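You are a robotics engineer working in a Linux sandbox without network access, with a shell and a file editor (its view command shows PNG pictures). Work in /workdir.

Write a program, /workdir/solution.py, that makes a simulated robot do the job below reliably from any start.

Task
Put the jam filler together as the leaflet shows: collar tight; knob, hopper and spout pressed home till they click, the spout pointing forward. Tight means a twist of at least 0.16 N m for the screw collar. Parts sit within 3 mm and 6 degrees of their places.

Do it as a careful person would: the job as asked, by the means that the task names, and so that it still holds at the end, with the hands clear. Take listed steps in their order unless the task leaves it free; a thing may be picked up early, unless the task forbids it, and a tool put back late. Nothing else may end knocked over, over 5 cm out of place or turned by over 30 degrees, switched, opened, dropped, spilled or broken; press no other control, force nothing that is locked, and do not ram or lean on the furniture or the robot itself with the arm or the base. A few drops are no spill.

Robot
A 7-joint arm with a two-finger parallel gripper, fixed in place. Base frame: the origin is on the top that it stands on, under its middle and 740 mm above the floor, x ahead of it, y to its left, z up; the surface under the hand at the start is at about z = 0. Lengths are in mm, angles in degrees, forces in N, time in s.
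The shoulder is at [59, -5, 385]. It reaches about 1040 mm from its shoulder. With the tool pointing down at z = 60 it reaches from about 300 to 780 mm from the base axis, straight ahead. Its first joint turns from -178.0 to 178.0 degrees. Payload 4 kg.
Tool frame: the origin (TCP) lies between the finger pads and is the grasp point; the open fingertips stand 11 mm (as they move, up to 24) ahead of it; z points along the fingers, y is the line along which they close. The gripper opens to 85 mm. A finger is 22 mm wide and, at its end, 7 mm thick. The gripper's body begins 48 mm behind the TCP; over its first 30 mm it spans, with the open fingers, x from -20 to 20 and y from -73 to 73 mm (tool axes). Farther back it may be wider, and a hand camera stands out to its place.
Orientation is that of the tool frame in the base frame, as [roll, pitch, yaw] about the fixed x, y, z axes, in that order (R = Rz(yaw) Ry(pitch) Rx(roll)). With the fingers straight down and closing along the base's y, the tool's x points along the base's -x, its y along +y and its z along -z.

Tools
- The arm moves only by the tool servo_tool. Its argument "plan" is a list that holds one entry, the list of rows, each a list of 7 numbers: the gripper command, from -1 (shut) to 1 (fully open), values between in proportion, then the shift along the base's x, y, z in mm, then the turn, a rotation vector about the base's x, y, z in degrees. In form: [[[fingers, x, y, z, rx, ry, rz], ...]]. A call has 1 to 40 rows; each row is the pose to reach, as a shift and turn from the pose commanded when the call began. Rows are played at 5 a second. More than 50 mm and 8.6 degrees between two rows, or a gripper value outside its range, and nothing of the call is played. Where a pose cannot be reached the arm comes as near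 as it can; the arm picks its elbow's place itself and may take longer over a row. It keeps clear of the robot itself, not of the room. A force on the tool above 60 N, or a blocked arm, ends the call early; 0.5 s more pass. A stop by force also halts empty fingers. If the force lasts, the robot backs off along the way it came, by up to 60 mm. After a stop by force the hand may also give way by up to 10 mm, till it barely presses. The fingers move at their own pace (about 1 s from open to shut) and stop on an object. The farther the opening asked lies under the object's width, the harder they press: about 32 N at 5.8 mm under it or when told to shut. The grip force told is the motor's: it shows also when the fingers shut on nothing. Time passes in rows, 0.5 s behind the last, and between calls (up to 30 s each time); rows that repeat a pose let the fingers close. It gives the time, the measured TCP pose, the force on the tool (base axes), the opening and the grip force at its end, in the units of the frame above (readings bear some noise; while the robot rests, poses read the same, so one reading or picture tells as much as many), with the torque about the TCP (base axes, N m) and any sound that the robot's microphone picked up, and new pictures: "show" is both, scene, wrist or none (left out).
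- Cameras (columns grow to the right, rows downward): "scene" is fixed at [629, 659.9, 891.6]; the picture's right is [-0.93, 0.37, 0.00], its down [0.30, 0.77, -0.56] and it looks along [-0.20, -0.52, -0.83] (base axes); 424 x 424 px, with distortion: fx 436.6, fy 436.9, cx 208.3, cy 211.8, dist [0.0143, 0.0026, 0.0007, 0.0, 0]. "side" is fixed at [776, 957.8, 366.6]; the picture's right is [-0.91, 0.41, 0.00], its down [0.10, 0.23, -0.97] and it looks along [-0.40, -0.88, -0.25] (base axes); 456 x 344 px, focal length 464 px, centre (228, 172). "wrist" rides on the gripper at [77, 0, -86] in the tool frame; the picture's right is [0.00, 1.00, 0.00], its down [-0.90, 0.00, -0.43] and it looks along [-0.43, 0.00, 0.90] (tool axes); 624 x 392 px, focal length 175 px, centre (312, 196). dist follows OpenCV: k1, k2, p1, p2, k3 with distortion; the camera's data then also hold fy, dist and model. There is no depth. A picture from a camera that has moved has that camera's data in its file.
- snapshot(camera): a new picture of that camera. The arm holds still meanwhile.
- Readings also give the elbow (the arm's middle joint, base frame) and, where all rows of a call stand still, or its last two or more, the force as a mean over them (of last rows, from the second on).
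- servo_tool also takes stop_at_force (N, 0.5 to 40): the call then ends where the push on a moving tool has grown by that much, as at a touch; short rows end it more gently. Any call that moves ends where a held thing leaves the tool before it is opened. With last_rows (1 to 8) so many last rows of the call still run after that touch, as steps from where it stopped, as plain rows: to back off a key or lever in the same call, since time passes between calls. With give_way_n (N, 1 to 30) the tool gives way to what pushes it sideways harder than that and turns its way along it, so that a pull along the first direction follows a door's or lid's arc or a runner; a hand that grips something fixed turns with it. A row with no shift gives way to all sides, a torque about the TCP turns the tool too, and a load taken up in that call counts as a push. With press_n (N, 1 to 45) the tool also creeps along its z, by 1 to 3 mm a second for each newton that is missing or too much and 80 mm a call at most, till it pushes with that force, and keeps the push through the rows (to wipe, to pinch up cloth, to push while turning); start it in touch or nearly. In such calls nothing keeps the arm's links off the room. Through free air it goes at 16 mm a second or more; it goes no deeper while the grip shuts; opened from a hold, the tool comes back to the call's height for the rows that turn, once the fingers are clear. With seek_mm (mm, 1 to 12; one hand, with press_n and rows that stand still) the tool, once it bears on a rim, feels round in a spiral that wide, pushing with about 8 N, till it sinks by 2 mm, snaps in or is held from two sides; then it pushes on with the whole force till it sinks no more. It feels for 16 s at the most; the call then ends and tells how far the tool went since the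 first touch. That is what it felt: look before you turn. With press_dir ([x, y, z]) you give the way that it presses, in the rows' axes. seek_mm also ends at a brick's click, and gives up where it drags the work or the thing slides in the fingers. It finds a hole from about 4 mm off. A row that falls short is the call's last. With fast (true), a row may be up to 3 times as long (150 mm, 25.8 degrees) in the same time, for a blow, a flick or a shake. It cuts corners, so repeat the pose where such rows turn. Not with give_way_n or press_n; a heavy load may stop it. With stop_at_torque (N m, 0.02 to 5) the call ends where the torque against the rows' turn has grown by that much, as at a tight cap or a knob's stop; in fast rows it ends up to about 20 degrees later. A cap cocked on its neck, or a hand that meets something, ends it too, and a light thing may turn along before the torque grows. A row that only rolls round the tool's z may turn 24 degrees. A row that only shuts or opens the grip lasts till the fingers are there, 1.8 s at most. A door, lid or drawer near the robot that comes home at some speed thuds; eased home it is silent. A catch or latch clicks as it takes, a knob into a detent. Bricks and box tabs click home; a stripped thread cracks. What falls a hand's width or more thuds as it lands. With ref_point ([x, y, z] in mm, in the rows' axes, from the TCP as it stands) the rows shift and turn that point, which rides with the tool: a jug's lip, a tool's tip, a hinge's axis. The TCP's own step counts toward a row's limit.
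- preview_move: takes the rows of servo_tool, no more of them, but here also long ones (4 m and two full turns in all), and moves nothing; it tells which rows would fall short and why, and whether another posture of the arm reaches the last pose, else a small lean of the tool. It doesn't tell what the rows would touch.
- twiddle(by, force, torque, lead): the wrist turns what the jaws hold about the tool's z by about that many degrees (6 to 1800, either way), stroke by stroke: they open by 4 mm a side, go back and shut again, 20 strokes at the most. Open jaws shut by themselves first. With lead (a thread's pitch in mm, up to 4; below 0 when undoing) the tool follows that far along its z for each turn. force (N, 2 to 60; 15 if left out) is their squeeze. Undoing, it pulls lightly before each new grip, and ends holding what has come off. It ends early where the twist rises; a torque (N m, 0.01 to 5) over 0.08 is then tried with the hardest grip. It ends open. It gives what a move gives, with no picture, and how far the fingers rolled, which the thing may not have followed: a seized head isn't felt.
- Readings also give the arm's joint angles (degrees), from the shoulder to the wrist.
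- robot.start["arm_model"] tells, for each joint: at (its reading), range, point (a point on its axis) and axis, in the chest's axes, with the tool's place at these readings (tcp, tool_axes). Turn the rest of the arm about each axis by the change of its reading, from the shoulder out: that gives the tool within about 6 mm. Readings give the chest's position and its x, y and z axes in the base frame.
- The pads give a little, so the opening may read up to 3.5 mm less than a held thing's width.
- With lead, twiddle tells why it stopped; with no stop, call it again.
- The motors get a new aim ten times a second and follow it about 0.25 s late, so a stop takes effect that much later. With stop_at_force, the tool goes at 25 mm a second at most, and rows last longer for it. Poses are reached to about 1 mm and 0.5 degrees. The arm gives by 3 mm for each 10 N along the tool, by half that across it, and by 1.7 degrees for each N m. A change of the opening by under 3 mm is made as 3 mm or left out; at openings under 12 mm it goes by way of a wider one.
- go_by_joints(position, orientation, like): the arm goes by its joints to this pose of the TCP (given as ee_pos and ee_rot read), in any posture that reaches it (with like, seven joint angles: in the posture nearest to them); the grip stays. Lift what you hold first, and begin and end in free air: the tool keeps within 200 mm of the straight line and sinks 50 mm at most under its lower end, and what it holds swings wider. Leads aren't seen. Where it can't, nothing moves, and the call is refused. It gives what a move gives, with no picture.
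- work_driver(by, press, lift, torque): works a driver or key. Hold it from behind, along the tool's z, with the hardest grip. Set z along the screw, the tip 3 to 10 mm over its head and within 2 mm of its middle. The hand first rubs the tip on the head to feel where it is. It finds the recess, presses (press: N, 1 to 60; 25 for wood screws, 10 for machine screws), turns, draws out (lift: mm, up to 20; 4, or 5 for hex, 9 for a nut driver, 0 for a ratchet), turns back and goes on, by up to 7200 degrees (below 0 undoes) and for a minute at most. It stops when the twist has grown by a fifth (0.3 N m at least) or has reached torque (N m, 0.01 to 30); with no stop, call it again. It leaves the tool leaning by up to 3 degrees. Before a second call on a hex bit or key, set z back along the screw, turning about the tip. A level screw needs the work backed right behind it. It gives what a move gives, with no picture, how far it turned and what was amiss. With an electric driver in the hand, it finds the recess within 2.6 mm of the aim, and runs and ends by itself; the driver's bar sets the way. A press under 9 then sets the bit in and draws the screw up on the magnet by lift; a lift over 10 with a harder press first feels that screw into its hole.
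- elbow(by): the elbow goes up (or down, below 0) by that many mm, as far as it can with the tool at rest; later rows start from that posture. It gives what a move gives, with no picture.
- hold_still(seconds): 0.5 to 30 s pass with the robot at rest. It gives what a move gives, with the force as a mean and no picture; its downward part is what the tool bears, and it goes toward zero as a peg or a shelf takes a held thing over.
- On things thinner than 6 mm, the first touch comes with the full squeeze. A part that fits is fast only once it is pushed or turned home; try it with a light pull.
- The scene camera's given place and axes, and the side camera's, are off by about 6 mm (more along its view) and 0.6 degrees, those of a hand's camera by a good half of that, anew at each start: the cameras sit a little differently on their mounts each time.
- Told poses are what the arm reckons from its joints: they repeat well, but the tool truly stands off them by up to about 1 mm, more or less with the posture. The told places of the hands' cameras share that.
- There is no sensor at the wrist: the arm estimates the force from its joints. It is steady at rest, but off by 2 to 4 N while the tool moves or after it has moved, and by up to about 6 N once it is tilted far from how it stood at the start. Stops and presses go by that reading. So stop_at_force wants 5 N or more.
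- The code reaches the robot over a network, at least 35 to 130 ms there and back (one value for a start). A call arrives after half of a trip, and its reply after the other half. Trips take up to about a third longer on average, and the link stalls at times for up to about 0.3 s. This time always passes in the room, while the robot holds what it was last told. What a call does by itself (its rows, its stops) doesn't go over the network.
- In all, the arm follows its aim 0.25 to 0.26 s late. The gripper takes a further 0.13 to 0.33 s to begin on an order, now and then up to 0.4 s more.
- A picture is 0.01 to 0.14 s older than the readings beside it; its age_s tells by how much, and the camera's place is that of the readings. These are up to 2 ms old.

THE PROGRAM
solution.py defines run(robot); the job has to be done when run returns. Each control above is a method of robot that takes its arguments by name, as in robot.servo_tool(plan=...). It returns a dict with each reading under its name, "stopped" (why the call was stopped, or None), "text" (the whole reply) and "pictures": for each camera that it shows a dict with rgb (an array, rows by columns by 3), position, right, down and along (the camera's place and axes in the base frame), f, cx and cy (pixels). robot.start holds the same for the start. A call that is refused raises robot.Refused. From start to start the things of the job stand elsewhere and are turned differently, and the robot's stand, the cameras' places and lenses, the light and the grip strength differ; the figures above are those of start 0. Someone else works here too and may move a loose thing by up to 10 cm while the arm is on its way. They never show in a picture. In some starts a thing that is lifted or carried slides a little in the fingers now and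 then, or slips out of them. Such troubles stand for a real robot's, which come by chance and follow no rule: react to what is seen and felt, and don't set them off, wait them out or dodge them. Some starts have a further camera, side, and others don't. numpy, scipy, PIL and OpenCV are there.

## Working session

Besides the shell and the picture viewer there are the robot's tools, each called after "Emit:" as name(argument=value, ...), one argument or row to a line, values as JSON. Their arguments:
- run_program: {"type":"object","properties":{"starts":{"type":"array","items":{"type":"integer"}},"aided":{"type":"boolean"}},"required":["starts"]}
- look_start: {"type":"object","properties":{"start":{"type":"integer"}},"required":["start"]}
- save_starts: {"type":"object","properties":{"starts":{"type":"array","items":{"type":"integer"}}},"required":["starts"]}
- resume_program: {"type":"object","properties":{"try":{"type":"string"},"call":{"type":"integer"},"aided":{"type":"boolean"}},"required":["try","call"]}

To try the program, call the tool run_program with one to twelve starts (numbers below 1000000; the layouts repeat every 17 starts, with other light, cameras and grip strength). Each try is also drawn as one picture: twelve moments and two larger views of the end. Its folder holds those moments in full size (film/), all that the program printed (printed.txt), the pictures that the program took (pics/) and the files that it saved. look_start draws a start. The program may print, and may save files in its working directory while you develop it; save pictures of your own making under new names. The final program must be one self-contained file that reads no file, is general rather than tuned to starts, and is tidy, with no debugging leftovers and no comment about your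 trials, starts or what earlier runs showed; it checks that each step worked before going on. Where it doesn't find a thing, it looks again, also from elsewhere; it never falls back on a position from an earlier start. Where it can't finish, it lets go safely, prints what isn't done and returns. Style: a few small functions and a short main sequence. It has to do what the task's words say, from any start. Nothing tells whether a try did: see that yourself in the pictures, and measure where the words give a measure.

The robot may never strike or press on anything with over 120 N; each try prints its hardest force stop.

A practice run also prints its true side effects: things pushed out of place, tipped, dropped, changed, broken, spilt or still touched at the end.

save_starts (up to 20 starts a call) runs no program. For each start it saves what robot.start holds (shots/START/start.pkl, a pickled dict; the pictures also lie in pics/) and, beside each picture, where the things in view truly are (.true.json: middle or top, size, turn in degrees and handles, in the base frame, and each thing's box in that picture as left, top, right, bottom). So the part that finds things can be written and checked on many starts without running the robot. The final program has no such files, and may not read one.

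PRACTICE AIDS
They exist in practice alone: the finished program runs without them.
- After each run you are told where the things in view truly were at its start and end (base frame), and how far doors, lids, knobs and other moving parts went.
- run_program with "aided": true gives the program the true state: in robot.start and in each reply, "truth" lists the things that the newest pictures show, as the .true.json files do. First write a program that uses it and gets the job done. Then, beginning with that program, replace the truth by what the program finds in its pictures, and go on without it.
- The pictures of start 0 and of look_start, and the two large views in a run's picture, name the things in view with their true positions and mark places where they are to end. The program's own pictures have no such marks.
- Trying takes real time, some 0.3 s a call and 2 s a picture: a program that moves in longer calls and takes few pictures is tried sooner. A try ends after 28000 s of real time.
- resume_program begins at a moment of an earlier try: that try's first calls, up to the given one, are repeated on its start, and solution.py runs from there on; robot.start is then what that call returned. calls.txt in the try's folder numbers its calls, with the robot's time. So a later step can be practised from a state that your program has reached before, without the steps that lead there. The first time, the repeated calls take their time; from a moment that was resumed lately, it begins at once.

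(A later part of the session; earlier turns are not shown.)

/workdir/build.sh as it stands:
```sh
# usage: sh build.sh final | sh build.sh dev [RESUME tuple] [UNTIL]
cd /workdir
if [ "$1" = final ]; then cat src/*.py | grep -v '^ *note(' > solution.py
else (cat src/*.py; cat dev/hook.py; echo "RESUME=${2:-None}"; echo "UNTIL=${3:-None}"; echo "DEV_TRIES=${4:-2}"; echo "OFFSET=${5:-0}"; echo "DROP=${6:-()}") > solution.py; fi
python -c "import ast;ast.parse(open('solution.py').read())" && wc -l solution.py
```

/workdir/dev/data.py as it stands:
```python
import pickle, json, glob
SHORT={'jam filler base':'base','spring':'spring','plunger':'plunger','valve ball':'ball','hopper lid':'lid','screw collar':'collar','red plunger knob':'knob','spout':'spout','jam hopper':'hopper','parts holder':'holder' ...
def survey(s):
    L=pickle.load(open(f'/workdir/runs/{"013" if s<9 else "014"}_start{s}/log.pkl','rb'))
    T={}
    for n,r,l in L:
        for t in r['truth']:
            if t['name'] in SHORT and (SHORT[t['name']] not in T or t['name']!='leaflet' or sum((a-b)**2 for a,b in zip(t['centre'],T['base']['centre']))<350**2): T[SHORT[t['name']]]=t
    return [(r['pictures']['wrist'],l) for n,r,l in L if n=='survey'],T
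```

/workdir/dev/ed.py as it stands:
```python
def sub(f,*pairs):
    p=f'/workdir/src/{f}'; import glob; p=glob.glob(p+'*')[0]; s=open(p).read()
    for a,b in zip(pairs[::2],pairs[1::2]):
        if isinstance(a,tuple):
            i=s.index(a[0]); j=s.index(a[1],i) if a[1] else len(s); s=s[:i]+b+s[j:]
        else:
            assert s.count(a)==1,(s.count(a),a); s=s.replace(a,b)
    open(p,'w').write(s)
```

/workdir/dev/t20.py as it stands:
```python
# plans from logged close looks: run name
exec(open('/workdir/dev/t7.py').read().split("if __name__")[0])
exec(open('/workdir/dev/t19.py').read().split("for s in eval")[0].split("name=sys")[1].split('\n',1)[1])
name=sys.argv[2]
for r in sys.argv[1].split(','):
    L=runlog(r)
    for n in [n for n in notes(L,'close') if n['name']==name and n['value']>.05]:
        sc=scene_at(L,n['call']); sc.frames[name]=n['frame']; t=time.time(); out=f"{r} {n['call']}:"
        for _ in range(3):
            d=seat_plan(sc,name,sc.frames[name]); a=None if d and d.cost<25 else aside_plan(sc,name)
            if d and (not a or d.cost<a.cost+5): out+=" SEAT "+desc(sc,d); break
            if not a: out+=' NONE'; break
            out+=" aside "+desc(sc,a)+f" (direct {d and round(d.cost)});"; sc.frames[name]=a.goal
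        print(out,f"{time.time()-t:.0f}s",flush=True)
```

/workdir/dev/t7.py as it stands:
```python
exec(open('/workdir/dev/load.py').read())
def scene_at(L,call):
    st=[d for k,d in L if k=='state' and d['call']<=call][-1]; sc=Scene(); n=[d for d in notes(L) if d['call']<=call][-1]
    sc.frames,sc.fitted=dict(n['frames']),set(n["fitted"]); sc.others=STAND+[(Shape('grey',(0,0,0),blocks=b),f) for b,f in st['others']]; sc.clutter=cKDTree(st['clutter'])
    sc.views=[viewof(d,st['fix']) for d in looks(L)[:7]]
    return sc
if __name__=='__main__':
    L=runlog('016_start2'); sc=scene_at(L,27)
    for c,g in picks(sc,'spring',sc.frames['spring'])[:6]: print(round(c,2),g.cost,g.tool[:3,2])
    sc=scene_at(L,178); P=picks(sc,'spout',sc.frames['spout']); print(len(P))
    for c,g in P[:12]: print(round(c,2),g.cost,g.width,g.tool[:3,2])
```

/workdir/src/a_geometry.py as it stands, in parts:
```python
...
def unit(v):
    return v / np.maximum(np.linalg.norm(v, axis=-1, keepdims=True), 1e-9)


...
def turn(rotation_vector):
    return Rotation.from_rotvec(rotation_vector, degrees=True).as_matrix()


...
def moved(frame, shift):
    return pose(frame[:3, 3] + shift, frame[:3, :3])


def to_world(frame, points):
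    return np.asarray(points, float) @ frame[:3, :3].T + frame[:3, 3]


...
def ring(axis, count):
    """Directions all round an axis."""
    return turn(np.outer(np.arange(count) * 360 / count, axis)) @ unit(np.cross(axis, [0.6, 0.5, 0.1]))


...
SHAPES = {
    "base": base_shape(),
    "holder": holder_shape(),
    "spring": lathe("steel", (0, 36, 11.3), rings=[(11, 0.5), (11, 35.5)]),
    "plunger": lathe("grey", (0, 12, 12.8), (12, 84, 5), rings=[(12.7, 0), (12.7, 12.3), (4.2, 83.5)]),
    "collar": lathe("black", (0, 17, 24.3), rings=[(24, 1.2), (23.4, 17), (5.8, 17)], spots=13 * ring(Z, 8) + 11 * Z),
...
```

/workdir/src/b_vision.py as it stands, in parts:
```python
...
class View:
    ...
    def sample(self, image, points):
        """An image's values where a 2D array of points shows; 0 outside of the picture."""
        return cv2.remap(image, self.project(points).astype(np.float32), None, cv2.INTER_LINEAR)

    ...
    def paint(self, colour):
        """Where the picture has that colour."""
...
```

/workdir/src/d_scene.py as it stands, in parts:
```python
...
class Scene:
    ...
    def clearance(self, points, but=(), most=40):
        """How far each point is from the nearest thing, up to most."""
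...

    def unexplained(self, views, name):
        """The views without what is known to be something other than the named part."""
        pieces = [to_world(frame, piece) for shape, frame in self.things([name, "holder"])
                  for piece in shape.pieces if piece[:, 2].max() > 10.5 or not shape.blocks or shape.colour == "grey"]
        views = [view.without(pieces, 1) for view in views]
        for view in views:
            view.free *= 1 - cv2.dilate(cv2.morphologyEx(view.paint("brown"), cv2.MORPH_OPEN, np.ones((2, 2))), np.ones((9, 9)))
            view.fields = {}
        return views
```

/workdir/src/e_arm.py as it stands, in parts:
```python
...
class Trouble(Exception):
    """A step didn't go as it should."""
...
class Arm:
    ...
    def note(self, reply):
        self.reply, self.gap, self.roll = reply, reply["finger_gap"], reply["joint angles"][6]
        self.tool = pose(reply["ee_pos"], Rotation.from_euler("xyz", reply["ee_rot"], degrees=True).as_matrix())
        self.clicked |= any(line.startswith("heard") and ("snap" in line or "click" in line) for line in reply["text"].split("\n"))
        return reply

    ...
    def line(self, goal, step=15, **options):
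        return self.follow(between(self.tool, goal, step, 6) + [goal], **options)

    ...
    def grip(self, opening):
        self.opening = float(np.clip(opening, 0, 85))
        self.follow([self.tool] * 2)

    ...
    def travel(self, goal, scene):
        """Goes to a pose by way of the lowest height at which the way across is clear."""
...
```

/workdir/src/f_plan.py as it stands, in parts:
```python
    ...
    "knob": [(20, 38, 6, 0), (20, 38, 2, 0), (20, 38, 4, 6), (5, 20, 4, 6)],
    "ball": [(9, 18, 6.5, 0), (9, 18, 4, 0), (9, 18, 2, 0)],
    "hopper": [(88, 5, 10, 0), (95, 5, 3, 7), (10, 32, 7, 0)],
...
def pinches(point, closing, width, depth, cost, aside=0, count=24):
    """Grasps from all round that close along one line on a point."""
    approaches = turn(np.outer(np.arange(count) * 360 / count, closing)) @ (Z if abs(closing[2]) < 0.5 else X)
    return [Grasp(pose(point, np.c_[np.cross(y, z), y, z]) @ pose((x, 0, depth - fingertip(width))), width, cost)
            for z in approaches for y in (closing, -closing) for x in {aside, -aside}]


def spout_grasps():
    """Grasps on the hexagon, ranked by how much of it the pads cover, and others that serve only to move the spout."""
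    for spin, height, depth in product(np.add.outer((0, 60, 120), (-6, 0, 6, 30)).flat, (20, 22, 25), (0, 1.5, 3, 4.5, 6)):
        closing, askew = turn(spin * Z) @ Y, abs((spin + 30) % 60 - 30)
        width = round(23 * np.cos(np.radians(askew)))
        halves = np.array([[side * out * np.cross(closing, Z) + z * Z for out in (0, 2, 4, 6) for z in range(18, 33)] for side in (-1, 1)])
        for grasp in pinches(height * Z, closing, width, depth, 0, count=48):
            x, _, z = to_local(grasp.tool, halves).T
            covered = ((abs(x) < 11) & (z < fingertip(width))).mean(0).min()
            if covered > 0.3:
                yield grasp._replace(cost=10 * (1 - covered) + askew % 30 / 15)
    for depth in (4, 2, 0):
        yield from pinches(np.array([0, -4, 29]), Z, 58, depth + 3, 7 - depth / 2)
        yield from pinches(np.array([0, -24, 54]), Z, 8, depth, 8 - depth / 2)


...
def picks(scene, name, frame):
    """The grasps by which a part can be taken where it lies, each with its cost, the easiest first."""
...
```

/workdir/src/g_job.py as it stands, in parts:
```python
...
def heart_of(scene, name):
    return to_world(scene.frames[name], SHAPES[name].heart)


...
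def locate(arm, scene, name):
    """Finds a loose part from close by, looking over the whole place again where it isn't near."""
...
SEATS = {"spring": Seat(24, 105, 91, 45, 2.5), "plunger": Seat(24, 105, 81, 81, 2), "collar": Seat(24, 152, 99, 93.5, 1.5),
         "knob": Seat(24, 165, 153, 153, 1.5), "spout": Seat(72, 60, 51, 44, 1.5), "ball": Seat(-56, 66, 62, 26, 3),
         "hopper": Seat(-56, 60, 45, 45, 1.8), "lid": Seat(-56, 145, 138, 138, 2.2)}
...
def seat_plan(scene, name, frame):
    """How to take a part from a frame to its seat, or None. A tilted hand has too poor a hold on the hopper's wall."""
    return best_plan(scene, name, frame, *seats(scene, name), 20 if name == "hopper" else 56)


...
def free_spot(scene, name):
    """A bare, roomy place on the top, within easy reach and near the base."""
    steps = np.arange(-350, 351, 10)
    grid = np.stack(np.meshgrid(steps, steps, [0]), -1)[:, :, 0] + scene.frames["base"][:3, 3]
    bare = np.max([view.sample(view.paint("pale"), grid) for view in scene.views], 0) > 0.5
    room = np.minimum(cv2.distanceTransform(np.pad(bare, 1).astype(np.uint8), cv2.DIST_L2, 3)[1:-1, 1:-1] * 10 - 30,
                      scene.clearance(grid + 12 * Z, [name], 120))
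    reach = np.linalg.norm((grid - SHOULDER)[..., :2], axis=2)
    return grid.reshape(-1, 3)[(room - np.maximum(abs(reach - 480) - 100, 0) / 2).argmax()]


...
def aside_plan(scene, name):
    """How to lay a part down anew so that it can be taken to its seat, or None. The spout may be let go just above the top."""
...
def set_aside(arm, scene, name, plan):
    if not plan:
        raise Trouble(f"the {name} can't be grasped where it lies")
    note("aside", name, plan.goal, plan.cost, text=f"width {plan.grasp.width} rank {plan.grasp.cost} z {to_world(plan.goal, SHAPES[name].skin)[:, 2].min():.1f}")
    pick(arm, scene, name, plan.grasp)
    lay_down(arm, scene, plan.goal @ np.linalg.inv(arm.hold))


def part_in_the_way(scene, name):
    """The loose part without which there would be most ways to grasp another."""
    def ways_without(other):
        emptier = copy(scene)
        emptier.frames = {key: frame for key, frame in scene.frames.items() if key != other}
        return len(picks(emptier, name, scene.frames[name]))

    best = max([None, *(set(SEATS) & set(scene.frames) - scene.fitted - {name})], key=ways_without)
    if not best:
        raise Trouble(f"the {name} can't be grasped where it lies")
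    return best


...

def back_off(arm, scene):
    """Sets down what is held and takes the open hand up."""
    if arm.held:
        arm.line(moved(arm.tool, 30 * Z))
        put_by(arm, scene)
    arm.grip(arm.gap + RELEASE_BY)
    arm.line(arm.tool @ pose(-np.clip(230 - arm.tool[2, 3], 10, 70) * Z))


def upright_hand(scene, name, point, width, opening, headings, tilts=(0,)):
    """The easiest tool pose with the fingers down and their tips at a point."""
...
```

View /workdir/v/a.png

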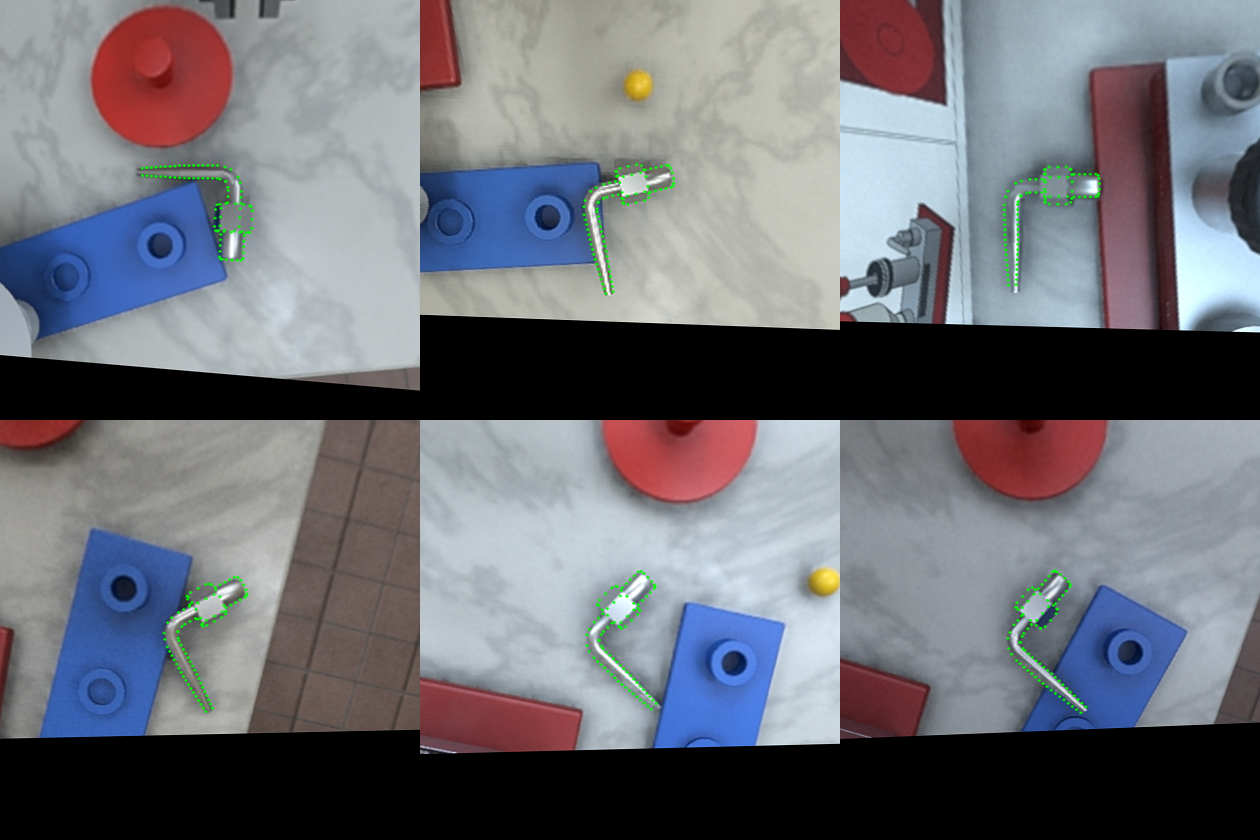

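```bash
cd /workdir && cat > /tmp/e2.py <<'E'
exec(open('/workdir/dev/ed.py').read())
sub('f_','''            if covered > 0.3:
                yield grasp._replace(cost=10 * (1 - covered) + askew % 30 / 15)
    for depth in (4, 2, 0):
        yield from pinches(np.array([0, -4, 29]), Z, 58, depth + 3, 7 - depth / 2)
        yield from pinches(np.array([0, -24, 54]), Z, 8, depth, 8 - depth / 2)
''','''            if covered > 0.38:
                yield grasp._replace(cost=12 * (1 - covered) + askew % 30 / 15)
    for depth in (5, 3.5, 2):
        yield from pinches(np.array([0, -4, 29]), Z, 58, depth + 2, 8 - depth / 2)
        for radius in (24, 36):
            yield from pinches(np.array([0, -radius, 54]), Z, 8, depth, 9 - depth / 2)
        for spin, height in product(range(0, 180, 15), (0, 3)):
            yield from pinches(height * Z, turn(spin * Z) @ Y, 14, depth + 1, 6 - depth / 2 - height / 3)
''',
'(9, 18, 4, 0), (9, 18, 2, 0)]','(9, 18, 4, 0), (9, 18, 4, 5), (9, 18, 2, 0)]')
sub('d_','    def unexplained(','''    def bare(self, places):
        """Whether the top showed bare at each of a 2D array of places."""
        return np.max([view.sample(view.paint("pale"), places * [1, 1, 0]) for view in self.views], 0) > 0.5

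    def unexplained(''')
sub('g_','''    bare = np.max([view.sample(view.paint("pale"), grid) for view in scene.views], 0) > 0.5
    room = np.minimum(cv2.distanceTransform(np.pad(bare, 1).astype''','''    room = np.minimum(cv2.distanceTransform(np.pad(scene.bare(grid), 1).astype''',
('def part_in_the_way(','def back_off('),'''def slide_clear(arm, scene, name):
    """Draws the spout away from what it lies against, with shut fingers on its hexagon."""
    skin, heart, ways = to_world(scene.frames[name], SHAPES[name].skin), heart_of(scene, name), ring(Z, 24)
    paths = skin + np.outer(np.arange(5, 41, 5), ways).reshape(-1, len(ways), 1, 3)
    room = np.minimum(scene.clearance(paths, [name], 20).min(2), 0.5 * np.arange(5, 41, 5)[:, None]).mean(0)
    way = ways[(room + 15 * scene.bare(paths[-1]).mean(1) + 2 * ways @ unit(free_spot(scene, name) - heart)).argmax()]
    tool = upright_hand(scene, name, heart + 20 * Z, 0, 0, range(0, 360, 15), (0, -15, 15, -30, 30))
    note("slide", name, tool, 0, text=way)
    arm.grip(0)
    arm.travel(moved(tool, 30 * Z), scene)
    if not arm.line(moved(tool, -16 * Z), 3, stop_at_force=6):
        raise Trouble(f"the {name} isn't where it was")
    arm.line(moved(arm.tool, 40 * way), 4, stop_at_force=15)
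    scene.frames[name] = moved(scene.frames[name], (arm.tool - tool)[:3, 3] * [1, 1, 0])
    arm.line(moved(arm.tool, 40 * Z))
    arm.grip(50)


def part_in_the_way(scene, name):
    """The loose part without which there would be most ways to grasp another, or None."""
    def ways_without(other):
        emptier = copy(scene)
        emptier.frames = {key: frame for key, frame in scene.frames.items() if key != other}
        return len(picks(emptier, name, scene.frames[name]))

    return max([None, *(set(SEATS) & set(scene.frames) - scene.fitted - {name})], key=ways_without)


def make_ready(arm, scene, name):
    """Finds a part and the plan to take it to its seat, laying it down anew or making room for the hand where needed."""
    for _ in range(5):
        locate(arm, scene, name)
        direct = seat_plan(scene, name, scene.frames[name])
        detour = None if direct and direct.cost < 25 else aside_plan(scene, name)
        if direct and (not detour or direct.cost < detour.cost + 5):
            return direct
        if detour:
            set_aside(arm, scene, name, detour)
        elif other := part_in_the_way(scene, name):
            locate(arm, scene, other)
            set_aside(arm, scene, other, aside_plan(scene, other))
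        elif name == "spout":
            slide_clear(arm, scene, name)
        else:
            raise Trouble(f"the {name} can't be grasped where it lies")
    raise Trouble(f"the {name} doesn't come to lie so that it can be put in")


''')
E
python /tmp/e2.py; sed -i "s/if not a: out+=' NONE'; break/if not a: out+=f' NONE {part_in_the_way(sc,name)}'; break/" dev/t19.py dev/t20.py; export OMP_NUM_THREADS=1; python dev/t20.py 023_start9,023_start0,023_start5,021_start12,022_start13 spout > v/o3.txt & python dev/t19.py "range(17)"; wait; cat v/o3.txt
```

```text
0: SEAT cost 22.7 rank 7.0 w23 tip [ 0. 22.] tilts 28,52 cam up spin 0 2s
1: SEAT cost 14.5 rank 3.2 w20 tip [-3.1 22.3] tilts 32,52 cam down spin 0 0s
2: SEAT cost 14.5 rank 3.6 w23 tip [-3.6 22.3] tilts 36,52 cam down spin 0 1s
3: aside cost 45.2 rank 7.0 w20 tip [-2.5 22.8] tilts 26,27 cam up spin -45 (direct None); SEAT cost 13.5 rank 2.0 w23 tip [-4.7 21.3] tilts 38,52 cam down spin 0 12s
4: SEAT cost 20.5 rank 7.6 w23 tip [-1.2 24.1] tilts 25,52 cam down spin 15 0s
5: aside cost 27.0 rank 2.5 w14 tip [-6.  3.] tilts 8,7 cam up spin -26 (direct None); SEAT cost 19.6 rank 5.6 w23 tip [-2.4 23.2] tilts 38,52 cam down spin 45 17s
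6: SEAT cost 14.7 rank 3.6 w23 tip [-3.6 22.3] tilts 33,52 cam down spin 0 1s
7: SEAT cost 16.7 rank 5.4 w23 tip [-1.2 21.1] tilts 35,52 cam up spin 0 0s
8: SEAT cost 14.2 rank 3.2 w23 tip [-0.9 18.8] tilts 50,37 cam up spin 0 1s
9: NONE None 11s
10: SEAT cost 15.5 rank 5.6 w23 tip [-2.4 23.2] tilts 31,52 cam up spin 0 0s
11: SEAT cost 15.3 rank 4.2 w23 tip [ 0. 20.] tilts 54,30 cam down spin 0 1s
12: aside cost 31.3 rank 7.2 w20 tip [-1.3 19.6] tilts 15,27 cam up spin -15 (direct None); SEAT cost 12.3 rank 1.6 w23 tip [-4.8 21.3] tilts 38,52 cam up spin 0 12s
13: NONE hopper 12s
14: aside cost 26.2 rank 4.0 w14 tip [-3.  3.] tilts 13,7 cam up spin 132 (direct None); SEAT cost 15.8 rank 4.6 w23 tip [-1.1 20.9] tilts 45,45 cam up spin 0 13s
15: aside cost 31.6 rank 2.4 w20 tip [-3.6 18.3] tilts 26,32 cam up spin -15 (direct None); SEAT cost 12.1 rank 1.8 w23 tip [-3.7 20.2] tilts 53,38 cam up spin 0 14s
16: SEAT cost 20.8 rank 6.6 w23 tip [ 0. 22.] tilts 40,45 cam up spin 0 0s
023_start9 181: aside cost 30.1 rank 4.0 w14 tip [-2.6  3. ] tilts 19,23 cam down spin 117 (direct None); SEAT cost 14.7 rank 3.2 w23 tip [-0.9 18.8] tilts 53,38 cam up spin 0 15s
023_start9 198: aside cost 56.1 rank 4.0 w14 tip [-2.6  3. ] tilts 20,23 cam down spin 117 (direct None); SEAT cost 14.7 rank 3.2 w23 tip [-0.9 18.8] tilts 53,38 cam up spin 0 12s
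023_start9 219: SEAT cost 17.1 rank 5.4 w23 tip [-1.2 21.1] tilts 38,53 cam up spin 0 0s
023_start0 185: aside cost 22.5 rank 2.5 w14 tip [-5.8  3. ] tilts 8,8 cam down spin -16 (direct None); SEAT cost 15.2 rank 4.6 w23 tip [-1.1 20.9] tilts 45,45 cam up spin 0 15s
023_start0 202: SEAT cost 26.3 rank 6.2 w23 tip [ 0. 20.] tilts 39,53 cam down spin 30 17s
023_start0 219: SEAT cost 23.1 rank 5.6 w23 tip [ 0. 20.] tilts 44,45 cam down spin 30 1s
023_start5 235: aside cost 26.8 rank 2.5 w14 tip [-5.8  3. ] tilts 9,8 cam up spin 166 (direct None); SEAT cost 19.1 rank 4.6 w23 tip [-1.1 20.9] tilts 45,45 cam down spin 45 19s
023_start5 256: SEAT cost 18.3 rank 3.6 w23 tip [-3.6 22.3] tilts 37,53 cam down spin 45 1s
021_start12 178: NONE None 12s
021_start12 198: SEAT cost 16.3 rank 5.4 w23 tip [-1.2 21.1] tilts 39,53 cam up spin 0 0s
022_start13 191: NONE hopper 12s
022_start13 216: aside cost 31.1 rank 3.2 w14 tip [4.3 4.2] tilts 16,17 cam up spin -86 (direct None); SEAT cost 21.1 rank 5.6 w23 tip [ 2.4 23.2] tilts 38,53 cam up spin 120 11s
022_start13 236: aside cost 38.3 rank 2.5 w14 tip [2.9 4.6] tilts 15,54 cam up spin -38 (direct None); SEAT cost 18.4 rank 1.6 w23 tip [ 4.8 21.3] tilts 38,53 cam up spin 120 12s
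022_start13 256: aside cost 38.2 rank 2.5 w14 tip [2.9 4.6] tilts 15,54 cam up spin -38 (direct None); SEAT cost 18.4 rank 1.6 w23 tip [ 4.8 21.3] tilts 38,53 cam up spin 120 12s
022_start13 278: SEAT cost 24.9 rank 6.2 w23 tip [ 0. 20.] tilts 41,53 cam up spin 105 0s
022_start13 284: SEAT cost 25.0 rank 5.0 w23 tip [ 1.2 21.1] tilts 39,53 cam up spin 105 0s
```

```bash
cd /workdir && python - <<'E'
exec(open('/workdir/dev/ed.py').read())
sub('g_','''        if detour:
            set_aside(arm, scene, name, detour)''','''        if detour and (detour.cost < 45 or name != "spout"):
            set_aside(arm, scene, name, detour)''')
E
sh build.sh dev None None 4
```

```text
1584 solution.py
```

Emit:
run_program(
  starts=[12,9,7,0,14,15],
  aided=true,
)

```text
start 12: the program ran to its end; ended at 980 s after 481 calls; force stops 0; side effects: none; picture: runs/024_start12/film.png
truly, at the start (base frame, mm): jam filler base middle [298.0, 623.0, 53.0], turned -87.0 degrees; spring middle [140.0, 492.0, 18.0], turned -38.0 degrees; plunger middle [235.0, 460.0, 42.0], turned -55.0 degrees; valve ball middle [122.0, 729.0, 9.0], turned 85.0 degrees; hopper lid middle [83.0, 593.0, 17.0], turned 120.0 degrees; screw collar middle [299.0, 434.0, 9.0], turned 12.0 degrees; red plunger knob middle [382.0, 465.0, 14.0], turned -58.0 degrees; spout middle [131.0, 815.0, 11.0], turned 175.0 degrees; jam hopper middle [275.0, 792.0, 60.0], turned 174.0 degrees; gingerbread chimney middle [280.0, 320.0, 20.0], turned -90.0 degrees; door gable middle [356.0, 205.0, 62.0], turned -90.0 degrees; gingerbread wall middle [272.0, 205.0, 40.0], turned -90.0 degrees; gingerbread wall middle [314.0, 205.0, 40.0], turned -90.0 degrees; window gable middle [398.0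, 205.0, 62.0], turned -90.0 degrees; gingerbread roof middle [165.0, 284.0, 10.0], turned -90.0 degrees; biscuit rack middle [335.0, 205.0, 10.0], turned -90.0 degrees
truly, at the end (base frame, mm): jam filler base middle [298.0, 623.0, 53.0], turned -87.0 degrees; spring middle [298.0, 597.0, 63.0], turned -32.0 degrees; plunger middle [299.0, 598.0, 123.0], turned -59.0 degrees; valve ball middle [295.0, 679.0, 35.0], turned -8.0 degrees; hopper lid middle [296.0, 678.0, 155.0], turned 110.0 degrees; screw collar middle [299.0, 598.0, 102.0], turned 19.0 degrees; red plunger knob middle [299.0, 598.0, 167.0], turned -65.0 degrees; spout middle [275.0, 548.0, 74.0], turned -85.0 degrees; jam hopper middle [296.0, 678.0, 95.0], turned 68.0 degrees; leaflet middle [537.0, 574.0, 133.0], turned -91.0 degrees; parts holder middle [265.0, 805.0, 13.0], turned -90.0 degrees; gingerbread chimney middle [280.0, 320.0, 20.0], turned -90.0 degrees
The jam filler is put together.

start 9: the program ran to its end; ended at 761 s after 363 calls; force stops 0; side effects: none; picture: runs/024_start9/film.png
truly, at the start (base frame, mm): jam filler base middle [586.0, -377.0, 53.0], turned 165.0 degrees; spring middle [372.0, -447.0, 18.0], turned 97.0 degrees; plunger middle [425.0, -189.0, 42.0], turned -94.0 degrees; valve ball middle [535.0, -257.0, 9.0], turned 176.0 degrees; hopper lid middle [652.0, -159.0, 17.0], turned -84.0 degrees; screw collar middle [535.0, -146.0, 9.0], turned -47.0 degrees; red plunger knob middle [395.0, -249.0, 14.0], turned -35.0 degrees; spout middle [738.0, -147.0, 8.0], turned -152.0 degrees; jam hopper middle [796.0, -269.0, 60.0], turned -77.0 degrees; gingerbread chimney middle [270.0, -330.0, 20.0], turned 180.0 degrees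; gingerbread wall middle [155.0, -322.0, 40.0], turned 180.0 degrees; door gable middle [155.0, -406.0, 62.0], turned 180.0 degrees; gingerbread wall middle [155.0, -364.0, 40.0], turned 180.0 degrees; window gable middle [155.0, -448.0, 62.0], turned 180.0 degrees; gingerbread roof middle [234.0, -215.0, 10.0], turned 180.0 degrees; biscuit rack middle [155.0, -385.0, 10.0], turned 180.0 degrees
truly, at the end (base frame, mm): jam filler base middle [586.0, -377.0, 53.0], turned 165.0 degrees; spring middle [563.0, -369.0, 63.0], turned 112.0 degrees; plunger middle [562.0, -371.0, 123.0], turned -100.0 degrees; valve ball middle [639.0, -390.0, 35.0], turned 177.0 degrees; hopper lid middle [640.0, -391.0, 155.0], turned -80.0 degrees; screw collar middle [562.0, -371.0, 102.0], turned -100.0 degrees; red plunger knob middle [562.0, -371.0, 167.0], turned -33.0 degrees; spout middle [522.0, -334.0, 74.0], turned 166.0 degrees; jam hopper middle [639.0, -391.0, 95.0], turned -16.0 degrees; leaflet middle [539.0, -584.0, 133.0], turned -180.0 degrees; parts holder middle [773.0, -251.0, 13.0], turned -169.0 degrees; gingerbread chimney middle [270.0, -330.0, 20.0], turned 180.0 degrees
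The jam filler is put together.

start 7: the program ran to its end; ended at 802 s after 395 calls; force stops 0; side effects: none; picture: runs/024_start7/film.png
truly, at the start (base frame, mm): jam filler base middle [265.0, -650.0, 53.0], turned 140.0 degrees; spring middle [317.0, -556.0, 18.0], turned -67.0 degrees; plunger middle [145.0, -674.0, 42.0], turned -42.0 degrees; valve ball middle [263.0, -466.0, 9.0], turned -48.0 degrees; hopper lid middle [492.0, -501.0, 17.0], turned -146.0 degrees; screw collar middle [30.0, -565.0, 9.0], turned 136.0 degrees; red plunger knob middle [433.0, -604.0, 14.0], turned 144.0 degrees; spout middle [347.0, -433.0, 7.0], turned -46.0 degrees; jam hopper middle [394.0, -814.0, 50.0], turned 100.0 degrees; window gable middle [-136.0, -426.0, 62.0], turned 135.0 degrees; door gable middle [-107.0, -397.0, 62.0], turned 135.0 degrees; gingerbread wall middle [-77.0, -367.0, 40.0], turned 135.0 degrees; gingerbread wall middle [-47.0, -337.0, 40.0], turned 135.0 degrees; biscuit rack middle [-92.0, -382.0, 10.0], turned 135.0 degrees; gingerbread chimney middle [28.0, -424.0, 20.0], turned 135.0 degrees; leaflet middle [-402.0, -353.0, 133.0], turned 135.0 degrees
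truly, at the end (base frame, mm): jam filler base middle [265.0, -650.0, 53.0], turned 140.0 degrees; spring middle [247.0, -633.0, 63.0], turned -64.0 degrees; plunger middle [246.0, -634.0, 123.0], turned -49.0 degrees; valve ball middle [306.0, -686.0, 35.0], turned 8.0 degrees; hopper lid middle [307.0, -686.0, 155.0], turned -140.0 degrees; screw collar middle [246.0, -634.0, 102.0], turned 125.0 degrees; red plunger knob middle [246.0, -634.0, 167.0], turned 148.0 degrees; spout middle [227.0, -582.0, 74.0], turned 140.0 degrees; jam hopper middle [307.0, -686.0, 95.0], turned -145.0 degrees; parts holder middle [382.0, -756.0, 13.0], turned 135.0 degrees; leaflet middle [37.0, -791.0, 133.0], turned 135.0 degrees; gingerbread chimney middle [28.0, -424.0, 20.0], turned 135.0 degrees
collar: the collar isn't where it was
The jam filler is put together.

start 0: the program ran to its end; ended at 786 s after 365 calls; force stops 0; side effects: none; picture: runs/024_start0/film.png
truly, at the start (base frame, mm): jam filler base middle [541.0, 83.0, 53.0], turned -134.0 degrees; spring middle [343.0, -83.0, 18.0], turned 155.0 degrees; plunger middle [571.0, -39.0, 42.0], turned -93.0 degrees; valve ball middle [359.0, 173.0, 9.0], turned 83.0 degrees; hopper lid middle [444.0, 287.0, 17.0], turned 15.0 degrees; screw collar middle [409.0, -177.0, 9.0], turned 79.0 degrees; red plunger knob middle [351.0, 31.0, 14.0], turned -23.0 degrees; spout middle [642.0, 298.0, 7.0], turned 30.0 degrees; jam hopper middle [730.0, 144.0, 60.0], turned 57.0 degrees; parts holder middle [642.0, 209.0, 13.0], turned -137.0 degrees
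truly, at the end (base frame, mm): jam filler base middle [541.0, 84.0, 53.0], turned -134.0 degrees; spring middle [523.0, 67.0, 63.0], turned 154.0 degrees; plunger middle [523.0, 66.0, 123.0], turned -100.0 degrees; valve ball middle [359.0, 173.0, 9.0], turned 83.0 degrees; hopper lid middle [444.0, 287.0, 17.0], turned 15.0 degrees; screw collar middle [524.0, 65.0, 102.0], turned 75.0 degrees; red plunger knob middle [545.0, -375.0, 14.0], turned 117.0 degrees; spout middle [642.0, 298.0, 7.0], turned 30.0 degrees; jam hopper middle [730.0, 144.0, 60.0], turned 57.0 degrees; gingerbread chimney middle [318.0, -149.0, 20.0], turned -135.0 degrees; parts holder middle [642.0, 209.0, 13.0], turned -137.0 degrees; gingerbread roof middle [211.0, -93.0, 10.0], turned -135.0 degrees; leaflet middle [698.0, -130.0, 133.0], turned -137.0 degrees
knob: the knob left the fingers
knob: the knob wasn't found
knob: the knob wasn't found
knob: the knob wasn't found
Not done: install knob, install spout, install ball, install hopper, install lid

start 14: the program ran to its end; ended at 937 s after 334 calls; force stops 1, the hardest at 65 N; side effects: filler spout is still touched; picture: runs/024_start14/film.png
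truly, at the start (base frame, mm): jam filler base middle [340.0, 375.0, 53.0], turned -90.0 degrees; spring middle [83.0, 312.0, 18.0], turned -13.0 degrees; plunger middle [191.0, 199.0, 42.0], turned -18.0 degrees; valve ball middle [277.0, 513.0, 9.0], turned -38.0 degrees; hopper lid middle [149.0, 412.0, 17.0], turned 76.0 degrees; screw collar middle [215.0, 301.0, 9.0], turned 12.0 degrees; red plunger knob middle [332.0, 198.0, 14.0], turned 81.0 degrees; spout middle [107.0, 544.0, 10.0], turned 129.0 degrees; jam hopper middle [344.0, 596.0, 60.0], turned 95.0 degrees; parts holder middle [269.0, 589.0, 13.0], turned -85.0 degrees
truly, at the end (base frame, mm): jam filler base middle [340.0, 375.0, 53.0], turned -90.0 degrees; spring middle [340.0, 352.0, 63.0], turned 3.0 degrees; plunger middle [340.0, 351.0, 123.0], turned -24.0 degrees; valve ball middle [277.0, 513.0, 9.0], turned -38.0 degrees; hopper lid middle [149.0, 412.0, 17.0], turned 76.0 degrees; screw collar middle [340.0, 350.0, 102.0], turned -1.0 degrees; red plunger knob middle [340.0, 351.0, 167.0], turned 110.0 degrees; spout middle [568.0, 378.0, 353.0], turned -139.0 degrees; jam hopper middle [344.0, 596.0, 60.0], turned 95.0 degrees; leaflet middle [548.0, 376.0, 133.0], turned -80.0 degrees
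spout: the arm didn't get there (stopped in row 32: the arm was blocked (forearm on something outside); the commanded pose is now the measured one)
spout: the spout wasn't found
spout: the arm didn't get there (stopped in row 2: the arm was blocked (forearm on something outside); the commanded pose is now the measured one)
spout: the arm didn't get there (stopped in row 22: the force on the tool passed its limit at 65 N (the readings are from after the stop); the command
Not done: install spout, install ball, install hopper, install lid

start 15: the program ran to its end; ended at 751 s after 350 calls; force stops 0; side effects: none; picture: runs/024_start15/film.png
truly, at the start (base frame, mm): jam filler base middle [624.0, -290.0, 53.0], turned 177.0 degrees; spring middle [594.0, -126.0, 18.0], turned -101.0 degrees; plunger middle [450.0, -160.0, 42.0], turned -12.0 degrees; valve ball middle [561.0, -195.0, 9.0], turned -158.0 degrees; hopper lid middle [722.0, -161.0, 17.0], turned 1.0 degrees; screw collar middle [446.0, -350.0, 9.0], turned 69.0 degrees; red plunger knob middle [770.0, -18.0, 14.0], turned 100.0 degrees; spout middle [628.0, -404.0, 9.0], turned 107.0 degrees; jam hopper middle [840.0, -296.0, 60.0], turned -1.0 degrees
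truly, at the end (base frame, mm): jam filler base middle [624.0, -289.0, 53.0], turned 177.0 degrees; spring middle [601.0, -288.0, 63.0], turned -102.0 degrees; plunger middle [600.0, -288.0, 123.0], turned -11.0 degrees; valve ball middle [679.0, -292.0, 35.0], turned -166.0 degrees; hopper lid middle [680.0, -292.0, 155.0], turned 8.0 degrees; screw collar middle [600.0, -288.0, 102.0], turned 75.0 degrees; red plunger knob middle [600.0, -288.0, 167.0], turned 106.0 degrees; spout middle [553.0, -259.0, 74.0], turned 176.0 degrees; jam hopper middle [679.0, -293.0, 95.0], turned 7.0 degrees; leaflet middle [630.0, -533.0, 133.0], turned 180.0 degrees; parts holder middle [842.0, -219.0, 13.0], turned 179.0 degrees; gingerbread chimney middle [320.0, -280.0, 20.0], turned 180.0 degrees; gingerbread roof middle [284.0, -165.0, 10.0], turned 180.0 degrees
The jam filler is put together.
```

```bash
cd /workdir; sed -n '/install knob/,$p' runs/024_start0/trace.txt | cut -c1-200; echo; sed -n '/install spout/,$p' runs/024_start14/trace.txt | cut -c1-260; for s in 12 9 7 15; do echo == $s; grep -E "spout|push|hopper.*width" runs/024_start$s/trace.txt | grep -v survey | cut -c1-150; done
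```

```text
--- 131 install knob
135 493s close knob 0.44 err [1.  1.5 0. ] tilt 0/0 
135 493s plan knob 4.26  tilt 0 width 38 rank 0.0
138 497s hover knob 0.50 err [0.6 1.3 0. ] tilt 0/0 d [-0.4 -0.2  0. ] 
147      * ['heard: thud'] stopped in row 5: the held thing left the tool; the commanded pose is now the measured one [351.4, 33.2, 254.1] 0.0
knob: the knob left the fingers
163 538s survey knob 0.09 err [-28.5 371.4  11.8] tilt 60/180 
177 568s survey knob 0.08 err [ -0.6 526.5  14.6] tilt 90/180 
191 604s survey knob 0.13 err [-89.  430.4  10. ] tilt 0/180 
205 645s survey knob 0.09 err [  6.7 531.7  10. ] tilt 0/180 
219 676s survey knob 0.11 err [-88.5 429.6  10. ] tilt 0/180 
knob: the knob wasn't found
235 712s survey knob 0.09 err [-27.6 372.   11.8] tilt 60/180 
249 744s survey knob 0.09 err [ 14.7 534.8  11.8] tilt 60/180 
263 783s survey knob 0.14 err [-88.6 430.9  10. ] tilt 0/180 
277 813s survey knob 0.10 err [ 12.8 541.2  14.6] tilt 90/180 
291 846s survey knob 0.11 err [-88.2 431.2  10. ] tilt 0/180 
knob: the knob wasn't found
307 879s survey knob 0.08 err [ 22.6 546.6  10. ] tilt 0/180 
321 916s survey knob 0.08 err [ -1.9 525.   14.6] tilt 90/180 
335 950s survey knob 0.14 err [-89.2 430.4  10. ] tilt 0/180 
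349 987s survey knob 0.10 err [ 12.4 541.3  14.6] tilt 90/180 
363 1019s survey knob 0.11 err [-88.4 430.5  10. ] tilt 0/180 
knob: the knob wasn't found
Not done: install knob, install spout, install ball, install hopper, install lid

--- 180 install spout
186 598s close spout 0.25 err [1.  0.4 0.7] tilt 105/105 yaw 6.2 
186 612s aside spout 33.46  width 23 rank 2.3999999999999995 z 4.5
189 627s hover spout 0.37 err [-0.7  1.4  0.7] tilt 105/105 yaw 6.4 d [-1.7  1.1  0. ] 
198      * [] stopped in row 32: the arm was blocked (forearm on something outside); the commanded pose is now the measured one [540.4, 372.0, 323.3] 22.7
spout: the arm didn't get there (stopped in row 32: the arm was blocked (forearm on something outside); the commanded pose is now the measured one)
199      * [] stopped in row 2: the arm was blocked (forearm on something outside); the commanded pose is now the measured one [525.4, 371.6, 324.7] 22.7
200      * [] stopped in row 4: the arm was blocked (forearm on something outside); the commanded pose is now the measured one [531.2, 369.1, 324.6] 22.7
201      * [] stopped in row 2: the arm was blocked (forearm on something outside); the commanded pose is now the measured one [527.3, 367.6, 327.0] 22.7
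202      * [] stopped in row 3: the arm was blocked (forearm on something outside); the commanded pose is now the measured one [526.7, 368.6, 327.8] 22.7
208 674s close spout 0.02 err [-58.9  34.6 -66.7] tilt 116/67 yaw 0.0 
208 686s wider spout 0.08 err [ 49.  127.2 -67.8] tilt 79/67 yaw 1.0 
214 726s close spout 0.04 err [ 68.5 115.6 -30.7] tilt 113/68 yaw -82.7 
214 741s wider spout 0.04 err [ 68.5 115.6 -30.7] tilt 113/68 yaw -82.7 
214 742s wider spout 0.04 err [ 68.8 116.2 -32.4] tilt 115/68 yaw -91.1 anyhow
228 818s survey spout 0.04 err [-294.5  485.8 -299. ] tilt 81/68 yaw 79.1 
242 886s survey spout 0.07 err [  51.1  496.  -287.6] tilt 108/68 yaw -32.7 
248 933s close spout 0.05 err [ -81.6  144.1 -150.6] tilt 78/68 yaw 159.3 
248 943s wider spout 0.05 err [-48.   54.9 -65.8] tilt 74/68 yaw 10.6 
254 984s close spout 0.02 err [ -62.3  137.1 -109. ] tilt 87/67 yaw -51.2 
254 994s wider spout 0.03 err [  46.9  219.7 -125.8] tilt 85/67 yaw 16.2 
254 995s wider spout 0.03 err [  56.9  209.4 -119.7] tilt 84/67 yaw 6.1 anyhow
spout: the spout wasn't found
256      * [] stopped in row 16: the arm was blocked (forearm on something outside); the commanded pose is now the measured one [523.0, 334.5, 341.3] 22.4
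257      * [] stopped in row 1: the arm was blocked (forearm on something outside); the commanded pose is now the measured one [521.7, 334.3, 341.9] 22.4
258      * [] stopped in row 1: the arm was blocked (forearm on something outside); the commanded pose is now the measured one [521.2, 333.5, 341.6] 22.4
259      * [] stopped in row 2: the arm was blocked (forearm on something outside); the commanded pose is now the measured one [518.7, 332.5, 342.0] 22.4
spout: the arm didn't get there (stopped in row 2: the arm was blocked (forearm on something outside); the commanded pose is now the measured one)
260      * [] stopped in row 1: the arm was blocked (forearm on something outside); the commanded pose is now the measured one [517.1, 331.4, 342.1] 22.4
261      * [] stopped in row 2: the arm was blocked (forearm on something outside); the commanded pose is now the measured one [515.0, 330.1, 342.5] 22.4
262      * [] stopped in row 1: the arm was blocked (forearm on something outside); the commanded pose is now the measured one [514.4, 329.1, 341.8] 22.4
263      * [] stopped in row 3: the arm was blocked (forearm on something outside); the commanded pose is now the measured one [512.7, 330.5, 343.6] 22.4
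277 1070s survey spout 0.03 err [ 354.6 -385.6 -290.5] tilt 24/68 yaw 8.1 
291 1131s survey spout 0.05 err [-108.2 -135.8 -274.5] tilt 31/68 yaw -159.4 
305 1190s survey spout 0.03 err [ -14.5 -503.3 -293.2] tilt 74/68 yaw 28.4 
319 1254s survey spout 0.07 err [  37.3  493.3 -277.3] tilt 122/68 yaw 100.7 
325 1292s close spout 0.01 err [ 31.5  85.3 -73.7] tilt 67/68 yaw 86.1 
325 1302s wider spout 0.07 err [178.8  -4.3 -56.2] tilt 85/68 yaw 32.7 
330      * [] stopped in row 22: the force on the tool passed its limit at 65 N (the readings are from after the stop); the commanded pose is now the measured one [641.6, 427.3, 330.8] 22.4
spout: the arm didn't get there (stopped in row 22: the force on the tool passed its limit at 65 N (the readings are from after the stop); the commanded pose is now the measured one)
332      * [] stopped in row 24: the arm was blocked (forearm on something outside); the commanded pose is now the measured one [554.1, 358.6, 367.2] 22.1
333      * [] stopped in row 2: the arm was blocked; the commanded pose is now the measured one [553.7, 358.2, 366.3] 22.1
334      * [] stopped in row 2: the arm was blocked; the commanded pose is now the measured one [553.3, 357.6, 367.5] 22.1
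Not done: install spout, install ball, install hopper, install lid
== 12
218 592s push knob 24.00  True [-1.7, -4.6, 24.1] [-2.   0.8 -9. ]
--- 223 install spout
229 626s close spout 0.26 err [-3.5  1.9  0.2] tilt 83/81 yaw -2.4 
229 649s slide spout 0.00  [-0.90773669 -0.41954035  0.        ]
241 690s close spout 0.28 err [-3.8  1.4  0.4] tilt 83/81 yaw -5.6 
247 720s close spout 0.27 err [-2.6  1.4  0.2] tilt 82/81 yaw -14.3 
247 736s aside spout 27.90  width 14 rank 5.0 z 0.4
250 755s hover spout 0.35 err [-3.1  0.4  0.2] tilt 82/81 yaw -15.2 d [-0.5 -1.   0. ] 
268 796s close spout 0.18 err [-0.9  1.4 -2.2] tilt 89/90 yaw 3.8 
268 797s plan spout 16.38  tilt 45 width 23 rank 6.800000000000001
271 805s hover spout 0.35 err [ 0.9  0.2 -2.2] tilt 89/90 yaw 6.2 d [ 1.8 -1.2  0. ] 
281 820s held spout 0.36 err [-1.2 -0.4  0.4] tilt 0/2 yaw -0.1 d [ 0.3 -2.3  0. ] 23.1
283 824s held spout 0.39 err [-1.1 -0.2  0.3] tilt 0/2 yaw 0.0 d [-0.1  0.2  0.1] 23.1
288 831s lower spout 7.83  True [-0.8  0.4] [2.9, -1.2, -2.4]
293 837s lower spout 6.63  True [-0.3  0.5] [2.2, -1.1, -3.7]
298 842s lower spout 9.53  True [0.3 0.6] [1.6, -0.7, -1.5]
303 849s lower spout -4.87  False [-0.3  0.9] [-0.2, 0.6, -1.4]
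309 863s seated spout 0.29 err [-0.6  1.6 -2.1] tilt 1/4 yaw 1.0 d [-0.2 -0.7 -1.4] paint 0.43
309 863s turn spout 4.05  2 of 2
324 894s seated spout 0.35 err [-1.5  0.9 -1.4] tilt 3/4 yaw 0.9 d [-0.9  1.1 -0.7] paint 0.53
324 894s turn spout 0.00  2 of 2
342 925s seated spout 0.34 err [-1.3  1.6 -1.5] tilt 3/4 yaw 1.1 d [-0.9  0.2 -0.7] paint 0.44
351 943s push spout 24.00  True [-2.1, -6.2, 24.1] [ -1.1   5.3 -12.3]
356 956s seated spout 0.30 err [-1.7  0.9 -0.9] tilt 1/0 yaw 1.1 d [-0.  -0.5 -0.1] paint 0.55
387 1019s aside hopper 12.80  width 5 rank 0.5 z 0.2
407 1060s plan hopper 3.41  tilt 0 width 5 rank 0.0
446 1126s push hopper 24.00  True [-0.7, -9.6, 23.2] [-1.9  2.1 -8.1]
== 9
168 525s push knob 24.00  True [-4.3, 3.8, 24.2] [-2.8  1.1 -8. ]
--- 173 install spout
179 555s close spout 0.17 err [ 1.3  0.9 -1.6] tilt 96/96 yaw 14.4 
179 571s aside spout 27.71  width 14 rank 4.0 z 0.3
182 586s hover spout 0.21 err [-1.1  1.9 -1.6] tilt 96/96 yaw 8.2 d [-2.3  1.   0. ] 
200 622s close spout 0.20 err [-1.2  0.4  0.5] tilt 90/90 yaw 1.9 
200 622s plan spout 14.00  tilt 38 width 23 rank 3.1999999999999993
203 631s hover spout 0.36 err [0.  2.3 0.5] tilt 90/90 yaw 0.7 d [1.2 2.  0. ] 
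213 648s held spout 0.31 err [0.4 0.7 1. ] tilt 0/1 yaw -0.4 d [ 0.4 -0.1 -0. ] 22.8
215 652s held spout 0.31 err [0.6 0.6 0.7] tilt 0/1 yaw -0.2 d [-0.   0.1  0. ] 22.8
220 659s lower spout 8.28  True [-0.2 -0.7] [-3.4, -1.2, -1.0]
225 666s lower spout -4.72  False [-0.4 -1.1] [0.2, -5.2, 2.9]
231 676s seated spout 0.26 err [ 1.   2.2 -1.1] tilt 1/1 yaw 0.8 d [0.3 0.5 0.6] paint 0.43
240 688s push spout 24.00  True [-4.9, 4.8, 24.4] [-2.1  1.2 -8.9]
245 699s seated spout 0.31 err [0.1 3.  0.1] tilt 1/0 yaw 2.6 d [-0.3  0.3  0.8] paint 0.45
277 760s aside hopper 12.18  width 5 rank 0.5 z 0.3
296 801s plan hopper 3.12  tilt 0 width 5 rank 0.0
328 857s push hopper 24.00  True [-7.0, 3.8, 23.8] [-2.1  2.9 -8.4]
== 7
207 579s push knob 24.00  True [0.9, 3.9, 22.0] [-2.3  1.  -8.4]
--- 212 install spout
218 613s close spout 0.21 err [ 0.3 -0.8  0.2] tilt 89/90 yaw 8.0 
218 617s plan spout 15.71  tilt 53 width 23 rank 5.6000000000000005
221 627s hover spout 0.41 err [ 0.3 -0.8  0.2] tilt 89/90 yaw 7.5 d [-0.  0.  0.] 
231 644s held spout 0.31 err [-0.7  1.  -0.1] tilt 0/1 yaw 0.6 d [-0.9  0.6 -0.4] 22.8
233 653s held spout 0.30 err [-0.7  1.8  0.2] tilt 0/1 yaw 0.3 d [-0.2  0.  -0.2] 22.8
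238 661s lower spout 7.61  True [0.5 0.5] [1.8, -0.7, -1.3]
243 667s lower spout -4.49  False [ 0.8 -0. ] [2.5, 1.6, 0.5]
249 679s seated spout 0.26 err [-2.2 -0.4 -1.6] tilt 3/4 yaw 0.7 d [-0.6  0.6 -1. ] paint 0.43
249 680s turn spout 3.23  2 of 2
266 708s seated spout 0.33 err [-1.2  0.2 -2.3] tilt 2/4 yaw 1.3 d [ 0.3  1.4 -1.8] paint 0.52
272 721s push spout 24.00  True [-2.9, 4.7, 22.2] [ -2.7   5.5 -13.2]
277 735s seated spout 0.28 err [-1.2 -0.7  0.2] tilt 3/0 yaw -0.0 d [-0.6  0.6  0.6] paint 0.53
309 804s aside hopper 12.73  width 5 rank 0.5 z 0.6
328 845s plan hopper 3.54  tilt 0 width 5 rank 0.0
363 916s push hopper 24.00  True [-4.2, 6.8, 23.4] [-4.   2.3 -8.1]
== 15
168 544s push knob 24.00  True [-4.2, 2.5, 23.5] [-1.6  1.5 -7.9]
--- 173 install spout
179 578s close spout 0.17 err [-1.6  0.5 -3. ] tilt 108/98 yaw -26.2 
179 598s aside spout 26.88  width 23 rank 3.6000000000000005 z 0.1
182 617s hover spout 0.31 err [-2.5 -4.3 -3. ] tilt 108/98 yaw -24.9 d [-0.9 -4.8 -0. ] 
197 660s close spout 0.22 err [0.3 2.1 0.3] tilt 89/90 yaw 10.7 
197 660s plan spout 14.72  tilt 38 width 23 rank 4.800000000000001
200 668s hover spout 0.32 err [0.4 0.9 0.3] tilt 89/90 yaw 5.1 d [ 0.1 -1.3  0. ] 
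210 682s held spout 0.31 err [ 0.1  1.  -1.9] tilt 0/1 yaw 0.4 d [-0.1  0.1  0. ] 22.8
212 685s held spout 0.30 err [-0.4  0.8 -1.9] tilt 0/2 yaw -0.2 d [-0.3  0.  -0.1] 22.8
217 692s lower spout -5.41  False [ 0.6 -0.7] [0.0, 0.9, 1.5]
223 705s seated spout 0.33 err [-1.2  1.1 -0.7] tilt 3/3 yaw 1.9 d [-1.3  0.4  0.1] paint 0.61
232 719s push spout 24.00  True [-3.7, 3.2, 23.6] [ -2.4   4.9 -10.8]
237 733s seated spout 0.36 err [-0.3  1.6 -4. ] tilt 3/0 yaw 0.8 d [-0.4 -0.1 -3.2] paint 0.59
269 800s aside hopper 12.15  width 5 rank 0.5 z 0.2
288 833s plan hopper 3.11  tilt 0 width 5 rank 0.0
318 894s push hopper 24.00  True [-8.9, 3.4, 24.1] [-2.6  2.  -8.9]
```

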